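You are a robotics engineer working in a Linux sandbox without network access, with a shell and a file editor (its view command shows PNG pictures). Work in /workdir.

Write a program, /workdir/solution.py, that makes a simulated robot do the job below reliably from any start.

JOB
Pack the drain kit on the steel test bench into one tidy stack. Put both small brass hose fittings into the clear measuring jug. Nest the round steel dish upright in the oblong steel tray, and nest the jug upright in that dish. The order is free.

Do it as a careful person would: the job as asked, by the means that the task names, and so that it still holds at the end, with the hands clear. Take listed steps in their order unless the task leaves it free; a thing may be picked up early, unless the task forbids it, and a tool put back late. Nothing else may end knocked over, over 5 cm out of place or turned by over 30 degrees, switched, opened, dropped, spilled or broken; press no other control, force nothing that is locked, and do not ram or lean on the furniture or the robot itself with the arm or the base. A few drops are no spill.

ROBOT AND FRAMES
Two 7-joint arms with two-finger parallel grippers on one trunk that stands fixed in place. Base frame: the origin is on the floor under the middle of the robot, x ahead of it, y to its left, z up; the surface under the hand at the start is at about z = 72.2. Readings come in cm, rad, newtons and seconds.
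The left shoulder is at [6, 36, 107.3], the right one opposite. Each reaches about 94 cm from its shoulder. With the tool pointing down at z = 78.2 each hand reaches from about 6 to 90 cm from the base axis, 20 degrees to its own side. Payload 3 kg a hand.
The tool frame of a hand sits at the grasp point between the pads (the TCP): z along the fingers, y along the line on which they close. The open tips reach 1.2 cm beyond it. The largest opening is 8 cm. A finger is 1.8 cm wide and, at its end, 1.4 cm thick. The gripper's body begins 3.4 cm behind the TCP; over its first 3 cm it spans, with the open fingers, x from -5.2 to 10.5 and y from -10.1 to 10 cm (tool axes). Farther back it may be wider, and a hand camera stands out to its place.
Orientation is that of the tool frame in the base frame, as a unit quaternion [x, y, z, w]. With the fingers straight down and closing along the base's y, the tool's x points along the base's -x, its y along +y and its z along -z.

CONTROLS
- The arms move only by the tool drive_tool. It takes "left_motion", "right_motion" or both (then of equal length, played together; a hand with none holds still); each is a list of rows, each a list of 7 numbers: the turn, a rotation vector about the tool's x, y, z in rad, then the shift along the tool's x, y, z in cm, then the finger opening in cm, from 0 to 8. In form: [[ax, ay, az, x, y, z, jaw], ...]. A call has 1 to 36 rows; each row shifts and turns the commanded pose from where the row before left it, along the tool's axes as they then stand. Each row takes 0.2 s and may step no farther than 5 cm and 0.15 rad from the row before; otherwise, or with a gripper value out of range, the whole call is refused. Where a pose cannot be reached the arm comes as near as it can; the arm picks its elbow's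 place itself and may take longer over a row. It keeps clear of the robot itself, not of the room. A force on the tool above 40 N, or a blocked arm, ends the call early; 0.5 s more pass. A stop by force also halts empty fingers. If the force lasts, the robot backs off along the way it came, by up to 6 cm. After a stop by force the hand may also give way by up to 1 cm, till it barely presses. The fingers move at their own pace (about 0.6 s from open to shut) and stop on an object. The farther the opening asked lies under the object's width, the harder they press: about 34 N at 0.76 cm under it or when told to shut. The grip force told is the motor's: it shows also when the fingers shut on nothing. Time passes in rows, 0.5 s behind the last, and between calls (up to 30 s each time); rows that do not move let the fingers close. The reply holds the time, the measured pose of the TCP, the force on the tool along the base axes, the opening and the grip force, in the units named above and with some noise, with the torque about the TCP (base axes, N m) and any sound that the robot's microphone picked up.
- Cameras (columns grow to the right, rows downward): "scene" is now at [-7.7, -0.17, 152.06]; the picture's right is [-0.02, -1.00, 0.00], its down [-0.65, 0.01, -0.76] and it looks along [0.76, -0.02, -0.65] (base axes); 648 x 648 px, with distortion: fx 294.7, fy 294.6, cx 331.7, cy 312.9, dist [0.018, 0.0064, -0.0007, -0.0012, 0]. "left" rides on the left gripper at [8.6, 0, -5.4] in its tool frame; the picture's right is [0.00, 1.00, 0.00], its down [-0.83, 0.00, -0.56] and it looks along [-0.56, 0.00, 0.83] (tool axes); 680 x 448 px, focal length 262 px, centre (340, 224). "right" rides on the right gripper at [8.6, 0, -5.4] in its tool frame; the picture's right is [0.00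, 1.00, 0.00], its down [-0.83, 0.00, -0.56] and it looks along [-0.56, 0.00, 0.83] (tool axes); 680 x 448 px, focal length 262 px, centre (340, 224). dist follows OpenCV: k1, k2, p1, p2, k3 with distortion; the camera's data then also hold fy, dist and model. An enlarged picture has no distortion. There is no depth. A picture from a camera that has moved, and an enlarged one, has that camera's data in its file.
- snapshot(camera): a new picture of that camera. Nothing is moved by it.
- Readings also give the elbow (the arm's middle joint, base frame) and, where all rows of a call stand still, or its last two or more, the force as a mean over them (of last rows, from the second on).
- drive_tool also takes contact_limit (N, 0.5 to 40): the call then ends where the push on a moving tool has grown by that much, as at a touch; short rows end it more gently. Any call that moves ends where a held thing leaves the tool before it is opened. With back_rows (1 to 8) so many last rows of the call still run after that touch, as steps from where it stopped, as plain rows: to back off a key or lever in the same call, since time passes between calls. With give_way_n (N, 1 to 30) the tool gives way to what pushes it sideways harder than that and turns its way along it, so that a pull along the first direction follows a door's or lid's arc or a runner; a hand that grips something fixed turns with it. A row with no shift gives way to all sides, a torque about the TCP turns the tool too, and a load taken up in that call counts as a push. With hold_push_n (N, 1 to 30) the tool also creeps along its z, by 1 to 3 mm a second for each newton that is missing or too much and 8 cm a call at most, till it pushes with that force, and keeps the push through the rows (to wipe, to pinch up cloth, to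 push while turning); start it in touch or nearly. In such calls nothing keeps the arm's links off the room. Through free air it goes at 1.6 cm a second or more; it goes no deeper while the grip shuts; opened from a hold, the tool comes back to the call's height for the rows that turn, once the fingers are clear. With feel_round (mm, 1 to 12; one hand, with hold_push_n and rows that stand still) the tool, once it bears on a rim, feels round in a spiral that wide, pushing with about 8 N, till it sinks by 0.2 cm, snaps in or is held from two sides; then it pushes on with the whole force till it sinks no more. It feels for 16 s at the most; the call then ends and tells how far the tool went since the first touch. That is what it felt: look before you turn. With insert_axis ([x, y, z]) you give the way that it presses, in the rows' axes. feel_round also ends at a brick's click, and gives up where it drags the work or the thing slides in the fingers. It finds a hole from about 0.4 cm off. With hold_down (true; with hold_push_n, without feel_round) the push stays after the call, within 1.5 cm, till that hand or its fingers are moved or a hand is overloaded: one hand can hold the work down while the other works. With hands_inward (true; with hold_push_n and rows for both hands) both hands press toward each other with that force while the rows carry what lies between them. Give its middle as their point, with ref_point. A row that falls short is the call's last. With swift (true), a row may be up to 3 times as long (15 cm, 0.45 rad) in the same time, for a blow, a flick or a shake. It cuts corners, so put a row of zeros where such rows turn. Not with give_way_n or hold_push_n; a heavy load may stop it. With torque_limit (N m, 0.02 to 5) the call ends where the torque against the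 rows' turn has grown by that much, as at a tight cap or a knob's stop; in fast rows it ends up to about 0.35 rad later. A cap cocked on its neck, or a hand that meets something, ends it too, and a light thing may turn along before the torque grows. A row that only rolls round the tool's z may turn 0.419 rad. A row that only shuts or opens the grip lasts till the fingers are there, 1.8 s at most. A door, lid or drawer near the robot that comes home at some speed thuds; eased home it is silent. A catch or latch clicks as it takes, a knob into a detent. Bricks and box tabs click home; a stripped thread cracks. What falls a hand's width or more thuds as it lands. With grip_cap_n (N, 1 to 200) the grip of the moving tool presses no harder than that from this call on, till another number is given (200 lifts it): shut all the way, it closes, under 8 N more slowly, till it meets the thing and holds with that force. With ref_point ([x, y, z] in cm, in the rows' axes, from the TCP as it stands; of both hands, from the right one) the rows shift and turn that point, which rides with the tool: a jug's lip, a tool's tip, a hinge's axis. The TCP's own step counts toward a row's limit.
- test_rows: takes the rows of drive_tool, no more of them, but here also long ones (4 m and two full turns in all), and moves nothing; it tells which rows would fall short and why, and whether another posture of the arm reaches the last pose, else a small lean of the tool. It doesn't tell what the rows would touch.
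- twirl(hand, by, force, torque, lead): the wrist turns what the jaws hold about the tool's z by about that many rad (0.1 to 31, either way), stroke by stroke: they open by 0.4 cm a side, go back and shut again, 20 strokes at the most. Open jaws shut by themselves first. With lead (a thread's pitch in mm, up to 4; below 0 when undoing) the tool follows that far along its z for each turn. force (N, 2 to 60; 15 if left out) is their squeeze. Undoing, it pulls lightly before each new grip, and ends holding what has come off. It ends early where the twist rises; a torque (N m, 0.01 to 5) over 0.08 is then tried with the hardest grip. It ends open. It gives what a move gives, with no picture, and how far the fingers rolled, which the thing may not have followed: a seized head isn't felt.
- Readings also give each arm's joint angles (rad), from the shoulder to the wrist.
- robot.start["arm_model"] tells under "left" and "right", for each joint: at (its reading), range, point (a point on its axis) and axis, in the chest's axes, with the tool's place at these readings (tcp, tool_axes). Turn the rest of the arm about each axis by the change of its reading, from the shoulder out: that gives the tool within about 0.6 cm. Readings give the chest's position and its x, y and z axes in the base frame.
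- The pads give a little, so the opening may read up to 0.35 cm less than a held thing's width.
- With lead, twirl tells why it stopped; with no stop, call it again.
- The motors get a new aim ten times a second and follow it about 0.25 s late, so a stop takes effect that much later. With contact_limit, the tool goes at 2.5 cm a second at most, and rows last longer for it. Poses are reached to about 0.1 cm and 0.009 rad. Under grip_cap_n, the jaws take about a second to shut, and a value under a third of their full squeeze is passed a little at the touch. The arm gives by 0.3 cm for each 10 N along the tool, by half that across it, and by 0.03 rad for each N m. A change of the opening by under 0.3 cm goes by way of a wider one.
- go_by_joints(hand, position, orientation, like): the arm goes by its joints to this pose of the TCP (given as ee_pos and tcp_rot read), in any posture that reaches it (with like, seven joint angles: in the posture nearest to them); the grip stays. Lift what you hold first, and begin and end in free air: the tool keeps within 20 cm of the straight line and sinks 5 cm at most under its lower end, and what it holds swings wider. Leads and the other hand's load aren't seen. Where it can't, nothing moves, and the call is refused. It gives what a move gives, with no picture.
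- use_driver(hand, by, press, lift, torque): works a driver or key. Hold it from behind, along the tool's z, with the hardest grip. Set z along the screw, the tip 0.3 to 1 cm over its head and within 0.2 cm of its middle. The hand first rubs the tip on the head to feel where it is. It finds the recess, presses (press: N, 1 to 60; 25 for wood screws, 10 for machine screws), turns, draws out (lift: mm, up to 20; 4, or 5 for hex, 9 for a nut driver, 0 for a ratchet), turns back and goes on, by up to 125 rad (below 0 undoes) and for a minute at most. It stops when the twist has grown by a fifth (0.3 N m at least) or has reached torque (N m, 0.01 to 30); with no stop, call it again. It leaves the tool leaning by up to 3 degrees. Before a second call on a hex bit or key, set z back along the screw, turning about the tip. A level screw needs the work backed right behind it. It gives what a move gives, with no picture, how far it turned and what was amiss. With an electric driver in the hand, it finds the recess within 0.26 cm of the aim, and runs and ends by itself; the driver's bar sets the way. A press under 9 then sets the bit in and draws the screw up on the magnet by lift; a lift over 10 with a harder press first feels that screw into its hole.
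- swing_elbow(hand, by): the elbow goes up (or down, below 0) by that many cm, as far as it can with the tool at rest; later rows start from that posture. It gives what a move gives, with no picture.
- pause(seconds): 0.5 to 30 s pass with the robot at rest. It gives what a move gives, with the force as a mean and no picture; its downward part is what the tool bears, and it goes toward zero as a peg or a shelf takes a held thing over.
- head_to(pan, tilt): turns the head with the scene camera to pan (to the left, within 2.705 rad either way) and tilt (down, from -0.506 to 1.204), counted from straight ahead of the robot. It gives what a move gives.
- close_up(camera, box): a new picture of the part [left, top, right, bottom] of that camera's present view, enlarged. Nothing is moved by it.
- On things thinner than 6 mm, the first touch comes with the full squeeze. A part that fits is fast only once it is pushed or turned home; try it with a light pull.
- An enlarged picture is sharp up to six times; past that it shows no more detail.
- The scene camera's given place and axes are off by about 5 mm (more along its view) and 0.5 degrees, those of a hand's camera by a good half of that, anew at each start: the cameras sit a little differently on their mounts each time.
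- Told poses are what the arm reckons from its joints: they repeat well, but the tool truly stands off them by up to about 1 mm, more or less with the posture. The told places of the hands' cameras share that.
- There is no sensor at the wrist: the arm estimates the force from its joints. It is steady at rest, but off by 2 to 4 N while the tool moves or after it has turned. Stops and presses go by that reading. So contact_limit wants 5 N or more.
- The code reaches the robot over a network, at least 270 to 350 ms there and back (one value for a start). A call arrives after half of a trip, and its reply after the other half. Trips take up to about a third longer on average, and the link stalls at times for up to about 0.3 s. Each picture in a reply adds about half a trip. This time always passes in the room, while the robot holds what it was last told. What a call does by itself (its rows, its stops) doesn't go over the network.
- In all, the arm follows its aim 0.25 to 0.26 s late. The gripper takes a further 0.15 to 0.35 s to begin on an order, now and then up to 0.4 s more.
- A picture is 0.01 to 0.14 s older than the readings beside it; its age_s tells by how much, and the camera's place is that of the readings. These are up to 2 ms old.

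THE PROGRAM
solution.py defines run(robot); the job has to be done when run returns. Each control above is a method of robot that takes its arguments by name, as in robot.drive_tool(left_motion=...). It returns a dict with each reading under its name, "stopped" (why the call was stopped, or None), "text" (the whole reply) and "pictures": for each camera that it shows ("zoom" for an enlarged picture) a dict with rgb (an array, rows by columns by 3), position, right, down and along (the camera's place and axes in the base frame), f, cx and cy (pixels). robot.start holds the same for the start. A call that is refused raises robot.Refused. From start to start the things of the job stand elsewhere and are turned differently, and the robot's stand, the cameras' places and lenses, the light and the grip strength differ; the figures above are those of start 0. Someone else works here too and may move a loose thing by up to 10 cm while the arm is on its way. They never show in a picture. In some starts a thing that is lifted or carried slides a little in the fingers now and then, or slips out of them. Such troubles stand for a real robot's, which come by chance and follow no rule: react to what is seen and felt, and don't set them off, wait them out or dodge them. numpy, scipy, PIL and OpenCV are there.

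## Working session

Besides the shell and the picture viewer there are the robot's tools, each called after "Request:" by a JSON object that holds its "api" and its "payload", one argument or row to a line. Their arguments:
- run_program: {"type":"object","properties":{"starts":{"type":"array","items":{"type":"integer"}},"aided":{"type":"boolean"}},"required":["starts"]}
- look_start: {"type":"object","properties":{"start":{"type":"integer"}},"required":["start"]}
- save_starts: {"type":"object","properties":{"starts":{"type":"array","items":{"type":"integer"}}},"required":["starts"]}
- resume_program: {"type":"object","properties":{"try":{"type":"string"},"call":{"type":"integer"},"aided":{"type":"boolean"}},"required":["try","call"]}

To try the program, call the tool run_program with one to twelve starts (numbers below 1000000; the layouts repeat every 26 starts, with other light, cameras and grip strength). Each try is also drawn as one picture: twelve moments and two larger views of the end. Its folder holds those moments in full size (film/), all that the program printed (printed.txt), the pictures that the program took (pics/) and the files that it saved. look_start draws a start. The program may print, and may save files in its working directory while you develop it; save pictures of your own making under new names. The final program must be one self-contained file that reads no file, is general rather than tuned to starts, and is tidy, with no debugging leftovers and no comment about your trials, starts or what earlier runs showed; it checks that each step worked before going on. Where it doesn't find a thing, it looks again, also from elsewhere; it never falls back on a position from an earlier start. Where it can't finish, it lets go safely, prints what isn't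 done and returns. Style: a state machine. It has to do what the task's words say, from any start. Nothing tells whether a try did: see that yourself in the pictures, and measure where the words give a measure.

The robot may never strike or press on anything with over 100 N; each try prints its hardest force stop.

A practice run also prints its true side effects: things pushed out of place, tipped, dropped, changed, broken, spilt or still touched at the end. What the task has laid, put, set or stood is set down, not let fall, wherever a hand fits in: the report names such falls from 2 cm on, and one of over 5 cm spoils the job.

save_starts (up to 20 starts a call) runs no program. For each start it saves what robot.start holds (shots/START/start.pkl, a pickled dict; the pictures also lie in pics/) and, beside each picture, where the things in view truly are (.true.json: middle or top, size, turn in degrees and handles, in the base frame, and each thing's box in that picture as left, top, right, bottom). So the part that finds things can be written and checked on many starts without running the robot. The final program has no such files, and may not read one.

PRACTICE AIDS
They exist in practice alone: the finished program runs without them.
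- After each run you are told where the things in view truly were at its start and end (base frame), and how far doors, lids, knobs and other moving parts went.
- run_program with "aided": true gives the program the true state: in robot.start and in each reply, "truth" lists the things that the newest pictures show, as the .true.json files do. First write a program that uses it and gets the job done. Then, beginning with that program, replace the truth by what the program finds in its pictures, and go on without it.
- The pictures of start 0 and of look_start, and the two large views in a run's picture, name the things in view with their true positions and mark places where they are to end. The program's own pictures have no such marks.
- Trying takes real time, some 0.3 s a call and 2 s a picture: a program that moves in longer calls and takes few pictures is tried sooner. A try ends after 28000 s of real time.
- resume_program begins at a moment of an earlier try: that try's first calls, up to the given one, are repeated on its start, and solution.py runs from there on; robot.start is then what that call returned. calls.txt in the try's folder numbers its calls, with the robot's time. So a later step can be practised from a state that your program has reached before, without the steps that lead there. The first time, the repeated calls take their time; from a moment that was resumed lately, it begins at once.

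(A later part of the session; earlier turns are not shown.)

View /workdir/v/a.png

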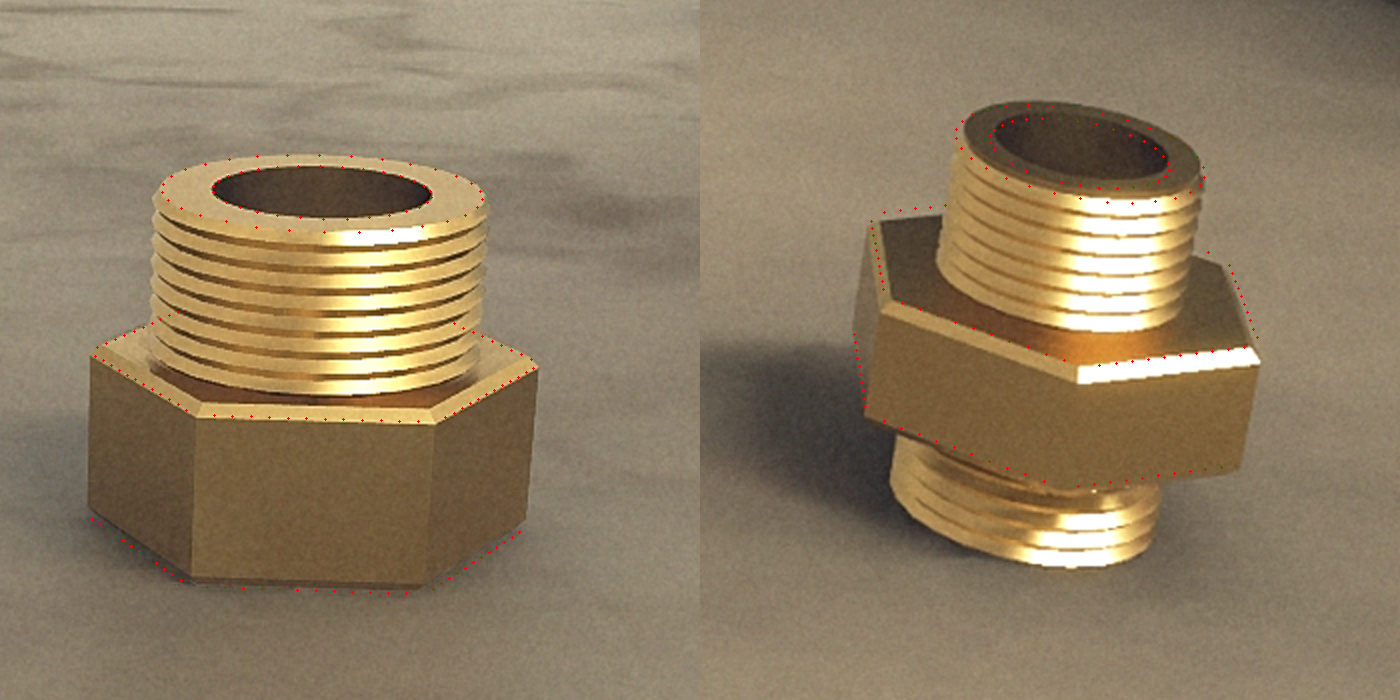

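```bash
cd /workdir && ls . parts && cat parts/1_head.py parts/2_vision.py
```

```text
.:
bench.pkl
dev.py
exp2.py
exp3.py
exp4.py
exp5.py
exp6.py
lib0.py
mont.py
ov.py
parts
pics
room1.py
room2.py
runs
shape1.py
shots
solution.py
start0
t1.py
t2.py
t3.py
t4.py
t5.py
t6.py
t7.py
t8.py
t9.py
tab.py
v

parts:
1_head.py
2_vision.py
3_shapes.py
4_find.py
5_arm.py
"""Pack the drain kit: both brass fittings into the jug, the dish into the tray, the jug into the dish.

Lengths are in cm and angles in degrees unless a name says otherwise; places are in the base frame.
"""
import copy
import itertools
from dataclasses import dataclass

import cv2
import numpy as np
from scipy import fft, ndimage
from scipy.spatial.transform import Rotation

BENCH_Z = 72.2
UP = np.array([0.0, 0.0, 1.0])


# ---------------------------------------------------------------- geometry

def turn(axis, degrees):
    return Rotation.from_euler(axis, degrees, degrees=True).as_matrix()


def heading(vector):
    return np.degrees(np.arctan2(vector[1], vector[0]))


def toward(degrees):
    return turn("z", degrees)[:, 0]


def wrap(degrees):
    return (degrees + 180) % 360 - 180


def length(vectors):
    return np.linalg.norm(vectors, axis=-1)


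def ring(radius, z, count=72):
    angles = np.linspace(0, 2 * np.pi, count, endpoint=False)
    return np.stack([radius * np.cos(angles), radius * np.sin(angles), z + 0 * angles], axis=1)


def polyline(corners, spacing):
    """Evenly spaced points along the straight pieces between corners."""
    corners = np.asarray(corners, float)
    run = np.concatenate([[0], np.cumsum(length(np.diff(corners, axis=0)))])
    at = np.linspace(0, run[-1], max(2, int(run[-1] / spacing) + 1))
    return np.stack([np.interp(at, run, column) for column in corners.T], axis=1)


def lattice(*axes):
    return np.array(list(itertools.product(*axes)), float)


def corners(box):
    return lattice(*np.transpose(box))


def filled(box, spacing):
    return lattice(*(np.linspace(low, high, int(np.ceil((high - low) / spacing)) + 1) for low, high in zip(*box)))


class Pose:
    """A place p and an orientation R; pose @ other chains poses or moves points."""

    def __init__(self, p=(0, 0, 0), R=np.eye(3)):
        self.p, self.R = np.array(p, float), np.array(R, float)

    def __matmul__(self, other):
        if isinstance(other, Pose):
            return Pose(self.p + self.R @ other.p, self.R @ other.R)
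        return self.p + np.asarray(other, float) @ self.R.T

    def inverse(self):
        return Pose(-self.p @ self.R, self.R.T)

    def shifted(self, by):
        return Pose(self.p + by, self.R)

    def turned(self, rotvec):
        return Pose(self.p, Rotation.from_rotvec(rotvec).as_matrix() @ self.R)

    def backed(self, distance):
        """The pose drawn back along its own z."""
        return self.shifted(-distance * self.R[:, 2])

    def rotvec_to(self, other):
        return Rotation.from_matrix(other.R @ self.R.T).as_rotvec()

    def blend(self, other, share):
        return self.turned(share * self.rotvec_to(other)).shifted(share * (other.p - self.p))

    def levelled(self):
        axis = np.cross(self.R[:, 2], UP)
        return self.turned(axis * np.radians(self.tilt) / max(length(axis), 1e-9))

    @property
    def yaw(self):
        return heading(self.levelled().R[:, 0])

    @property
    def tilt(self):
        return np.degrees(np.arccos(np.clip(self.R[2, 2], -1, 1)))


def standing(xy, yaw=0.0, height=0.0):
    return Pose([xy[0], xy[1], BENCH_Z + height], turn("z", yaw))




def pointing(yaw, pitch=0.0, roll=0.0):
    """Tool axes: fingers down, camera behind them as seen along yaw; pitch leans the tips ahead, roll to the left."""
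    return turn("z", yaw) @ turn("y", -pitch) @ turn("x", roll) @ np.diag([-1.0, 1.0, -1.0])
# ---------------------------------------------------------------- pictures

class View:
    """One picture with its camera model and a mask of the pixels that may be used."""

    def __init__(self, picture):
        self.rgb = np.asarray(picture["rgb"], np.float32)
        self.grey = self.rgb.mean(axis=2)
        red, green, blue = np.log(cv2.GaussianBlur(self.rgb, None, 1.2) + 8).transpose(2, 0, 1)
        self.warmth, self.redness = red - blue, red - green
        self.eye = np.array(picture["position"], float)
        self.axes = np.array([picture["right"], picture["down"], picture["along"]], float)
        self.focal = np.array([picture["f"], picture.get("fy", picture["f"])], float)
        self.centre = np.array([picture["cx"], picture["cy"]], float) - 0.5
        self.dist = picture.get("dist")
        self.usable = np.ones(self.grey.shape, np.float32)
        self.grain = max(0.5, float(np.median(np.abs(np.diff(self.grey, axis=1)))))

    def depth(self, points):
        return (points - self.eye) @ self.axes[2]

    def project(self, points):
        local = (points - self.eye) @ self.axes.T
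        xy = np.clip(local[..., :2] / np.maximum(local[..., 2:], 1e-3), -20, 20)
        if self.dist is not None:
            k1, k2, p1, p2, k3 = self.dist
            xy = np.clip(xy, -2, 2)
            x, y = xy[..., 0], xy[..., 1]
            r2 = x * x + y * y
            gain = 1 + k1 * r2 + k2 * r2 ** 2 + k3 * r2 ** 3
            xy = np.stack([x * gain + 2 * p1 * x * y + p2 * (r2 + 2 * x * x),
                           y * gain + p1 * (r2 + 2 * y * y) + 2 * p2 * x * y], axis=-1)
        return self.centre + self.focal * xy

    @staticmethod
    def sample(image, pixels, border=cv2.BORDER_REPLICATE):
        pixels = pixels.astype(np.float32)
        return cv2.remap(image, pixels.reshape(len(pixels), -1, 2), None, cv2.INTER_LINEAR,
                         borderMode=border).reshape(pixels.shape[:-1] + image.shape[2:])

    def shows(self, pixels):
        return self.sample(self.usable, pixels, cv2.BORDER_CONSTANT) > 0.99

    def without(self, *solids):
        """This view with the outlines of some convex solids, given by their corners, masked out."""
        view = copy.copy(self)
        view.usable = self.usable.copy()
        for corners in solids:
            ahead = corners[self.depth(corners) > 0.5]
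            if len(ahead) > 2:
                hull = cv2.convexHull(np.round(self.project(ahead)).astype(np.int32))
                cv2.fillConvexPoly(view.usable, hull, 0)
                cv2.polylines(view.usable, [hull], True, 0, 5)
        return view


class Chart:
    """A level grid over a rectangle in some frame, on to which pictures are laid."""

    def __init__(self, frame, low, high, cell):
        self.frame, self.low, self.cell = frame, np.array(low, float), cell
        x, y = np.meshgrid(np.arange(low[0], high[0], cell), np.arange(low[1], high[1], cell))
        self.points = frame @ np.stack([x, y, 0 * x], axis=-1)

    def pixels(self, view, height):
        return view.project(self.points + height * UP)

    def edges(self, view, height):
        """The picture's edges at that height as complex numbers: strength, and twice the direction across them."""
        pixels = self.pixels(view, height)
        shrink = np.median(view.focal[0] * self.cell / length(self.points + height * UP - view.eye))
        grey = view.sample(cv2.GaussianBlur(view.grey, None, max(0.6, 0.4 * shrink)), pixels)
        dy, dx = np.gradient(cv2.GaussianBlur(grey, None, 0.7))
        power = cv2.GaussianBlur(dx * dx + dy * dy, None, 2.0) + (0.5 * view.grain) ** 2
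        return np.complex64((dx + 1j * dy) ** 2 / power * ndimage.binary_erosion(view.shows(pixels), iterations=2))

    def warming(self, view, height):
        """Steps in the picture's warmth at that height, as complex numbers that point to the warmer side."""
        pixels = self.pixels(view, height)
        dy, dx = np.gradient(cv2.GaussianBlur(view.sample(view.warmth, pixels), None, 1.0))
        step = dx + 1j * dy
        return np.complex64(step / np.hypot(abs(step), 0.02) * ndimage.binary_erosion(view.shows(pixels), iterations=2))

    def coldness(self, view, height):
        """How much colder than its wide surroundings the picture is at that height, from -1 to 1."""
        pixels = self.pixels(view, height)
        warmth, shown = view.sample(view.warmth, pixels), np.float32(view.shows(pixels))
        around = [cv2.GaussianBlur(layer, None, 15 / self.cell) for layer in (warmth * shown, shown)]
        return np.complex64(np.clip((around[0] / (around[1] + 1e-6) - warmth) / 0.15, -1, 1) * shown)
```

```bash
cd /workdir && cat parts/3_shapes.py parts/4_find.py
```

```text
# ---------------------------------------------------------------- what the things look like

def with_tangents(points, closed=True):
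    ahead = np.roll(points, -1, axis=0) - np.roll(points, 1, axis=0) if closed else np.gradient(points, axis=0)
    return np.hstack([points, ahead / length(ahead)[:, None]])


def segment(start, end, spacing):
    return with_tangents(polyline([start, end], spacing), closed=False)


def rounded_rectangle(half_x, half_y, radius, z):
    arc = ring(radius, z, 32)
    bends = np.vstack([arc[np.arange(8 * k, 8 * k + 9) % 32] + [sx * (half_x - radius), sy * (half_y - radius), 0]
                       for k, (sx, sy) in enumerate([(1, 1), (-1, 1), (-1, -1), (1, -1)])])
    return polyline(np.vstack([bends, bends[:1]]), 0.5)[:-1]


def hoop(radius, along, count=48):
    """A ring about the x axis."""
    return ring(radius, along, count)[:, [2, 0, 1]]


def pinches(radius, z, flare):
    """Grips on a wall that crosses +x: with the camera on either side, and leaning along the wall by steps."""
    return [(Pose([radius, 0, z + 0.02 * abs(lean)], pointing(90 * side, 0, flare * side) @ turn("y", lean)),
             (lean / 14) ** 2)
            for side in (1, -1) for lean in (0, -12, 12, -24, 24)]


class Shape:
    """A kind of thing, about the middle of its foot."""
    levels = ()                    # level, sharp edges: rows of a point and its tangent
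    yaws = (0,)                    # the turns that a search has to try
    skin = np.empty((0, 3))        # points all over its surface
    grips = ()                     # tool poses on its +x side, each with a cost
    sides = ()                     # the turns about its axis at which those grips fit, each with a cost
    jaw, held_gap = 3.0, (0.06, 1.3)
    good_share = 0.35

    @property
    def reach(self):
        return length(self.skin[:, :2]).max()

    def cues(self):
        """What a search goes by: rows at one height, the chart's field there, and the multiple of their direction."""
        return [(level, Chart.edges, 2) for level in self.levels]

    def edges(self, eye):
        """The edges that show from a place given in the thing's own frame."""
        return np.vstack(self.levels)


class Bench(Shape):
    """The bench top and the motor bolted to it, about the middle of the front edge; x points to the wall."""
    depth, half_width = 57.0, 76.0
    motor = Pose([14.1, -24.8, 11.2], turn("z", 14))
    yaws = range(-70, 71, 2)

    def __init__(self):
        outline = np.array([[0, -1, 0], [1, -1, 0], [1, 1, 0], [0, 1, 0], [0, -1, 0]]) * [self.depth, self.half_width, 0]
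        self.levels = (np.vstack([segment(a, b, 1.5) for a, b in zip(outline, outline[1:])]),)
        body = [hoop(11 if along < 3 else 10.5, along) for along in np.arange(0, 35, 1.5)]
        face = [hoop(radius, 0) for radius in (3, 5, 7, 9)]
        lugs = [hoop(1.6, along, 8) + middle for along in (0, 1.5, 3) for middle in hoop(11.2, 0, 8)[1::2]]
        shaft = [hoop(radius, along, 8) for along in range(-5, 0) for radius in (0.6, 1.4)]
        terminals = filled([[6, 9.5, -4.8], [17.5, 17, 5.5]], 1.5)
        feet = filled([[4.5, -11, -11], [24, 11, -9.5]], 1.5)
        lifting_eye = filled([[12, -0.5, 11], [17, 0.5, 14]], 1.5)
        cable = polyline([[17.5, 13, 0.5], [23, 13, 0.5], [44, 11, 10]], 1.0)
        self.motor_parts = [self.motor @ np.vstack(part)
                            for part in (body + face, lugs, shaft, terminals, feet, lifting_eye, cable)]
        self.skin = np.vstack(self.motor_parts)
        back, wall_boxes, side = [[58, -80, 0], [58, 99, 30]], [[50, -80, 30], [50, 99, 70]], [[-40, 99, 0], [58, 99, 70]]
        self.walls = np.vstack([filled(wall, 4) for wall in (back, wall_boxes, side)])

    def cues(self):
        body = self.motor @ np.vstack([lattice(range(6, 28, 3), range(-6, 7, 3), [3]), lattice((9, 12, 15), (9, 12), [3])])
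        return [(self.levels[0], Chart.warming, 1), (with_tangents(body), Chart.coldness, 0)]

    def edges(self, eye):
        flange = [with_tangents(self.motor @ hoop(radius, along))
                  for radius, along in ((10.5, 0.8), (7.0, 0.2)) if (self.motor.inverse() @ eye)[0] < -8]
        return np.vstack([*self.levels, *flange])


class Tray(Shape):
    """x is across the tray, y along it."""
    height, good_share = 3.5, 0.45
    yaws = range(0, 180, 5)

    def __init__(self):
        rim = rounded_rectangle(6.45, 8.95, 1.3, self.height)
        self.levels = (with_tangents(rim),)
        self.skin = np.vstack([rim, rim[::2] * [1, 1, 0.5], rim[::2] * [1, 1, 0]])
        self.grips, self.sides = pinches(6.35, 2.1, 0), [(0, 0), (180, 0)]

    def cues(self):
        return super().cues() + [(with_tangents(rounded_rectangle(6.1, 8.6, 1.2, 0.6))[::2], Chart.edges, 2)]


class Dish(Shape):
    height, radius, floor = 4.2, 7.5, 1.4

    def __init__(self):
        self.levels = (with_tangents(ring(7.47, 4.15, 96)), with_tangents(ring(6.25, self.floor, 72)))
        self.skin = np.vstack([ring(self.radius, self.height), ring(6.9, 2.6, 48), ring(6.4, 0.9, 36), ring(4, 0, 18)])
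        self.grips, self.sides = pinches(6.9, 3.1, 13), [(side, 0) for side in range(0, 360, 15)]

    def edges(self, eye):
        rim, floor = self.levels
        sight = eye - floor[:, :3]
        passes = floor[:, :2] + sight[:, :2] * (self.height - self.floor) / np.maximum(sight[:, 2:], 0.1)
        return np.vstack([rim, floor[length(passes) < self.radius - 0.6]])


class Jug(Shape):
    """x points to the handle, -x to the spout."""
    height, radius, foot_radius, good_share = 14.5, 5.95, 4.9, 0.3
    yaws = range(0, 360, 10)

    def __init__(self):
        rim = ring(6.0 + 1.25 * np.exp(-(np.linspace(-180, 180, 90, endpoint=False) / 21) ** 2), 14.45, 90)
        handle = [np.array([[6.2, y, 13.1], [8.9, y, 13.1], [9.9, y, 11.5], [9.3, y, 4.0]]) for y in (-0.95, 0.95)]
        self.levels = (with_tangents(rim), with_tangents(ring(4.85, 0.2, 48)),
                       np.vstack([segment(*edge[:2], 0.3) for edge in handle]))
        self.skin = np.vstack([rim, *(ring(self.foot_radius + 0.075 * z, z, 24) for z in range(0, 14, 2)),
                               *(polyline(edge, 0.8) for edge in handle)])
        self.grips = pinches(5.7, 12.6, 4)
        self.sides = [(sign * side, ((side - 85) / 45) ** 2) for sign in (1, -1) for side in range(45, 136, 15)]

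    def edges(self, eye):
        flare = (self.radius - self.foot_radius) / self.height
        graze = (self.foot_radius + flare * eye[2]) / max(length(eye[:2]), 1e-6)
        flanks = [] if graze > 0.98 else [
            segment(*((self.foot_radius + flare * z) * toward(heading(eye) + off) + z * UP for z in (0.8, 11.5)), 0.5)
            for off in np.degrees(np.arccos(graze)) * np.array([-1, 1])]
        return np.vstack([*self.levels, *flanks])


class Fitting(Shape):
    """A hexagon with a flat toward x, under a threaded end with a bore."""
    yaws = range(0, 60, 5)
    skin = np.vstack([ring(1.9, 0, 8), ring(1.9, 1.7, 8), ring(1.4, 3.5, 8)])
    grips = [(Pose([0, 0, 1.9 + 0.02 * abs(lean)], pointing(90, lean)), (lean / 25) ** 2)
             for lean in (0, -10, 10, -20, 20, -30, 30, -40)]
    sides = [(side, 4 * np.sin(np.radians(3 * side)) ** 2) for side in range(0, 360, 10)]
    jaw, held_gap = 5.4, (2.0, 4.7)

    def __init__(self, across_flats, hexagon_z, height, thread, bore):
        self.height, self.thread = height, thread
        nooks = ring(across_flats / np.sqrt(3), 0, 12)[1::2]
        flats = np.vstack([segment(a, b, 0.15)[1:-1] for a, b in zip(nooks, np.roll(nooks, -1, axis=0))])
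        lower, upper = (flats + [0, 0, z, 0, 0, 0] for z in hexagon_z)
        self.levels = (lower, upper, with_tangents(ring(thread, height, 30)), with_tangents(ring(bore, height, 30)))

    def edges(self, eye):
        lower, upper, *rings = self.levels
        facing = (np.cross(lower[:, 3:], UP) * (eye - lower[:, :3])).sum(axis=1) > 0
        behind = upper[:, :2] @ eye[:2] < -0.75 * length(upper[:, :2]) * length(eye[:2])
        return np.vstack([lower[facing], upper[~behind], *rings])


BENCH, TRAY, DISH, JUG = Bench(), Tray(), Dish(), Jug()
UNION, NIPPLE = Fitting(3.4, (0.05, 1.55), 3.0, 1.35, 0.92), Fitting(3.0, (1.15, 2.3), 3.5, 1.0, 0.72)


# ---------------------------------------------------------------- finding outlines in pictures

def search(shape, views, chart, count=3, slack=0.5):
    """The best few upright poses of a shape on a chart, by the match of edge directions."""
    rows, columns = chart.points.shape[:2]
    margin = int(max(length(level[:, :2]).max() for level in shape.levels) / chart.cell)
    size = [fft.next_fast_len(n + margin) for n in (rows, columns)]
    cues = shape.cues()
    spectra = [fft.fft2(ndimage.gaussian_filter(sum(field(chart, view, level[0, 2]) for view in views),
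                                                slack / chart.cell), size) for level, field, _ in cues]
    best, best_yaw = np.full((rows, columns), -np.inf), np.zeros((rows, columns))
    for yaw in shape.yaws:
        product = 0
        for (level, _, multiple), spectrum in zip(cues, spectra):
            spots = np.round(level[:, :3] @ turn("z", yaw).T / chart.cell).astype(int)
            across = np.radians(heading(level[:, 3:].T) + yaw + 90)
            template = np.zeros(size, np.complex64)
            np.add.at(template, (spots[:, 1], spots[:, 0]), np.exp(1j * multiple * across))
            product = product + spectrum * fft.fft2(template).conj()
        score = fft.ifft2(product).real[:rows, :columns]
        best_yaw[score > best] = yaw
        best = np.maximum(best, score)
    peaks = np.argwhere(best == ndimage.maximum_filter(best, size=int(6 * slack / chart.cell) | 1))
    peaks = sorted(map(tuple, peaks), key=lambda cell: -best[cell])[:count]
    return [Pose(chart.points[cell], chart.frame.R @ turn("z", best_yaw[cell])) for cell in peaks]


def probe(shape, pose, view, reach):
    """Looks across each projected edge point, up to reach cm away, for an edge that runs the same way.

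    Gives the points, their normals in the picture, the edges' offsets, their strengths and the pixels per cm.
    """
    edges = shape.edges(pose.inverse() @ view.eye)
    points = pose @ edges[:, :3]
    pixels = view.project(points)
    along = view.project(points + 0.05 * edges[:, 3:] @ pose.R.T) - pixels
    seen = view.shows(pixels) & (view.depth(points) > 2)
    if seen.sum() < 3:
        return None
    points, pixels, along = points[seen], pixels[seen], along[seen]
    along /= np.maximum(length(along), 1e-9)[:, None]
    normal = along[:, ::-1] * [1, -1]
    scale = view.focal[0] / view.depth(points)
    step = np.maximum(reach * scale / 10, 0.5)[:, None, None, None]
    stride = np.clip(0.1 * scale, 0.7, 2.5)[:, None, None, None]
    patch = view.sample(view.grey, pixels[:, None, None]
                        + np.arange(-20, 21)[:, None, None] * step * normal[:, None, None]
                        + np.arange(-3, 4)[:, None] * stride * along[:, None, None])
    slope = ndimage.gaussian_filter1d(patch.mean(axis=2), 1.3, axis=1, order=1)
    power = ndimage.gaussian_filter1d(slope ** 2, 1.6, axis=1)
    noise = (0.2 * view.grain) ** 2
    strength = power / (power + 2 * ndimage.gaussian_filter1d(power, 7, axis=1) + 3 * noise)
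    index = np.arange(10, 31)
    peak = index[np.argmax((strength * power ** 0.1)[:, index] * np.exp(-((index - 20) / 14) ** 2), axis=1)]
    before, at, after = (power[np.arange(len(peak)), peak + k] for k in (-1, 0, 1))
    shift = np.clip(0.5 * (after - before) / np.maximum(2 * at - before - after, 1e-9), -1, 1)
    offset = (peak - 20 + shift) * step[:, 0, 0, 0]
    return points, normal, offset, strength[np.arange(len(peak)), peak], scale


ON_BENCH = (3, 3, 0.25, 0.3, 0.3, 20)
LOOSE = (3, 3, 3, 15, 15, 20)


@dataclass
class Match:
    pose: Pose
    share: float
    seen: float

    @property
    def score(self):
        return self.share * min(1.0, self.seen / 0.7)


def fit(shape, guess, views, spread=ON_BENCH, reaches=(1.2, 0.8, 0.5, 0.3, 0.2), pivot=(0, 0, 0)):
    """Pulls a shape's edges on to the pictures' edges.

    spread is the doubt in the x, y and z of a pivot on the thing, and in the turns about it.
    """
    pose = guess
    doubt = np.concatenate([spread[:3], np.radians(spread[3:])])
    for reach in np.repeat(reaches, 2):
        rows, misses, trust = [], [], []
        for points, normal, offset, strength, scale, view in (
                (*found, view) for view in views if (found := probe(shape, pose, view, reach))):
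            pull = np.stack([((view.project(points + 0.01 * axis) - view.project(points)) * normal).sum(axis=1)
                             for axis in np.eye(3)], axis=1) / 0.01
            unit = np.maximum(0.35 * reach * scale, 1.0)
            rows.append(np.hstack([pull, np.cross(points - pose @ pivot, pull)]) / unit[:, None])
            misses.append(offset / unit)
            trust.append(np.clip(strength / 0.4, 0, 1) ** 2)
        if not rows:
            return Match(guess, 0.0, 0.0)
        rows, misses, trust = np.vstack(rows), np.concatenate(misses), np.concatenate(trust)
        drift = np.concatenate([pose @ pivot - guess @ pivot, guess.rotvec_to(pose)])
        change, weight = np.zeros(6), trust
        for _ in range(4):
            change = np.linalg.solve(0.3 * rows.T @ (rows * weight[:, None]) + np.diag(doubt ** -2),
                                     0.3 * rows.T @ (misses * weight) - drift / doubt ** 2)
            weight = trust / (1 + (misses - rows @ change) ** 2) ** 2
        pose = (pose @ Pose(pivot)).shifted(change[:3]).turned(change[3:]) @ Pose(pivot).inverse()
    total = len(shape.edges(pose.inverse() @ views[0].eye))
    stretches = np.array([part.mean() for part in np.array_split(weight, min(10, len(weight)))])
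    return Match(pose, float(np.exp(np.log(stretches + 0.1).mean()) - 0.1), len(weight) / total)


# ---------------------------------------------------------------- finding things by colour

def bench_tone(view, bench):
    """The warmth, redness and lightness of the bare bench top in this picture."""
    points = bench @ lattice(np.arange(2, BENCH.depth, 1.5), np.arange(2 - BENCH.half_width, BENCH.half_width, 1.5), [0])
    pixels = view.project(points[view.depth(points) > 1])
    pixels = pixels[view.shows(pixels)]
    tones = np.stack([view.sample(layer, pixels) for layer in (view.warmth, view.redness, view.grey)], axis=1)
    low, high = np.percentile(tones[:, 0], (50, 85))
    return np.median(tones[(tones[:, 0] >= low) & (tones[:, 0] <= high)], axis=0)


def brass_spots(view, chart, bench, height=1.6):
    """The middle and the width of each patch of brass, as if it lay at that height over the chart.

    The brass ends of other tools are thinner than a fitting and join something black: such patches count as narrower.
    """
    warmth, redness, _ = bench_tone(view, bench)
    pixels = chart.pixels(view, height)
    warmer, redder = view.sample(view.warmth, pixels) - warmth, view.sample(view.redness, pixels) - redness
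    brass = (warmer > 0.13) & (redder < 0.55 * warmer) & view.shows(pixels)
    span = int(1.1 / chart.cell)
    by_black = ndimage.binary_dilation(ndimage.binary_erosion(warmer < -0.17, iterations=span), iterations=2 * span + 2)
    brass = ndimage.binary_opening(ndimage.binary_closing(brass, iterations=2), iterations=2)
    spots = []
    for outline in cv2.findContours(np.uint8(brass), cv2.RETR_EXTERNAL, cv2.CHAIN_APPROX_SIMPLE)[0]:
        patch = cv2.fillConvexPoly(np.zeros(brass.shape, np.uint8), cv2.convexHull(outline), 1) > 0
        width, extent = np.sort(cv2.minAreaRect(outline)[1]) * chart.cell
        if np.percentile(warmer[patch], 75) > 0.2 and extent < 10:
            spots.append((chart.points[patch].mean(axis=0), width - min(0.6, 10 * by_black[patch].mean())))
    return spots


def find_clutter(views, bench):
    """Points on the other things that lie about: those that look black or gaudy from every side."""
    chart = Chart(bench, (1, 1 - BENCH.half_width), (BENCH.depth, BENCH.half_width), 1.0)
    strange = []
    for view in views:
        warmth, redness, light = bench_tone(view, bench)
        mask = ((view.warmth < warmth - 0.17) & (view.grey < 0.9 * light)) | (view.redness > redness + 0.09)
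        strange.append(np.float32(ndimage.binary_closing(ndimage.binary_opening(mask), iterations=3)))
    points, layer = [], True
    for height in range(1, 11):
        pixels = [chart.pixels(view, height) for view in views]
        shown = np.array([view.shows(at) for view, at in zip(views, pixels)])
        plain = np.array([view.sample(mask, at) < 0.5 for view, mask, at in zip(views, strange, pixels)])
        layer = layer & ~(plain & shown).any(axis=0) & (shown.sum(axis=0) >= 2)
        points.append(chart.points[layer] + height * UP)
    return np.vstack(points)
```

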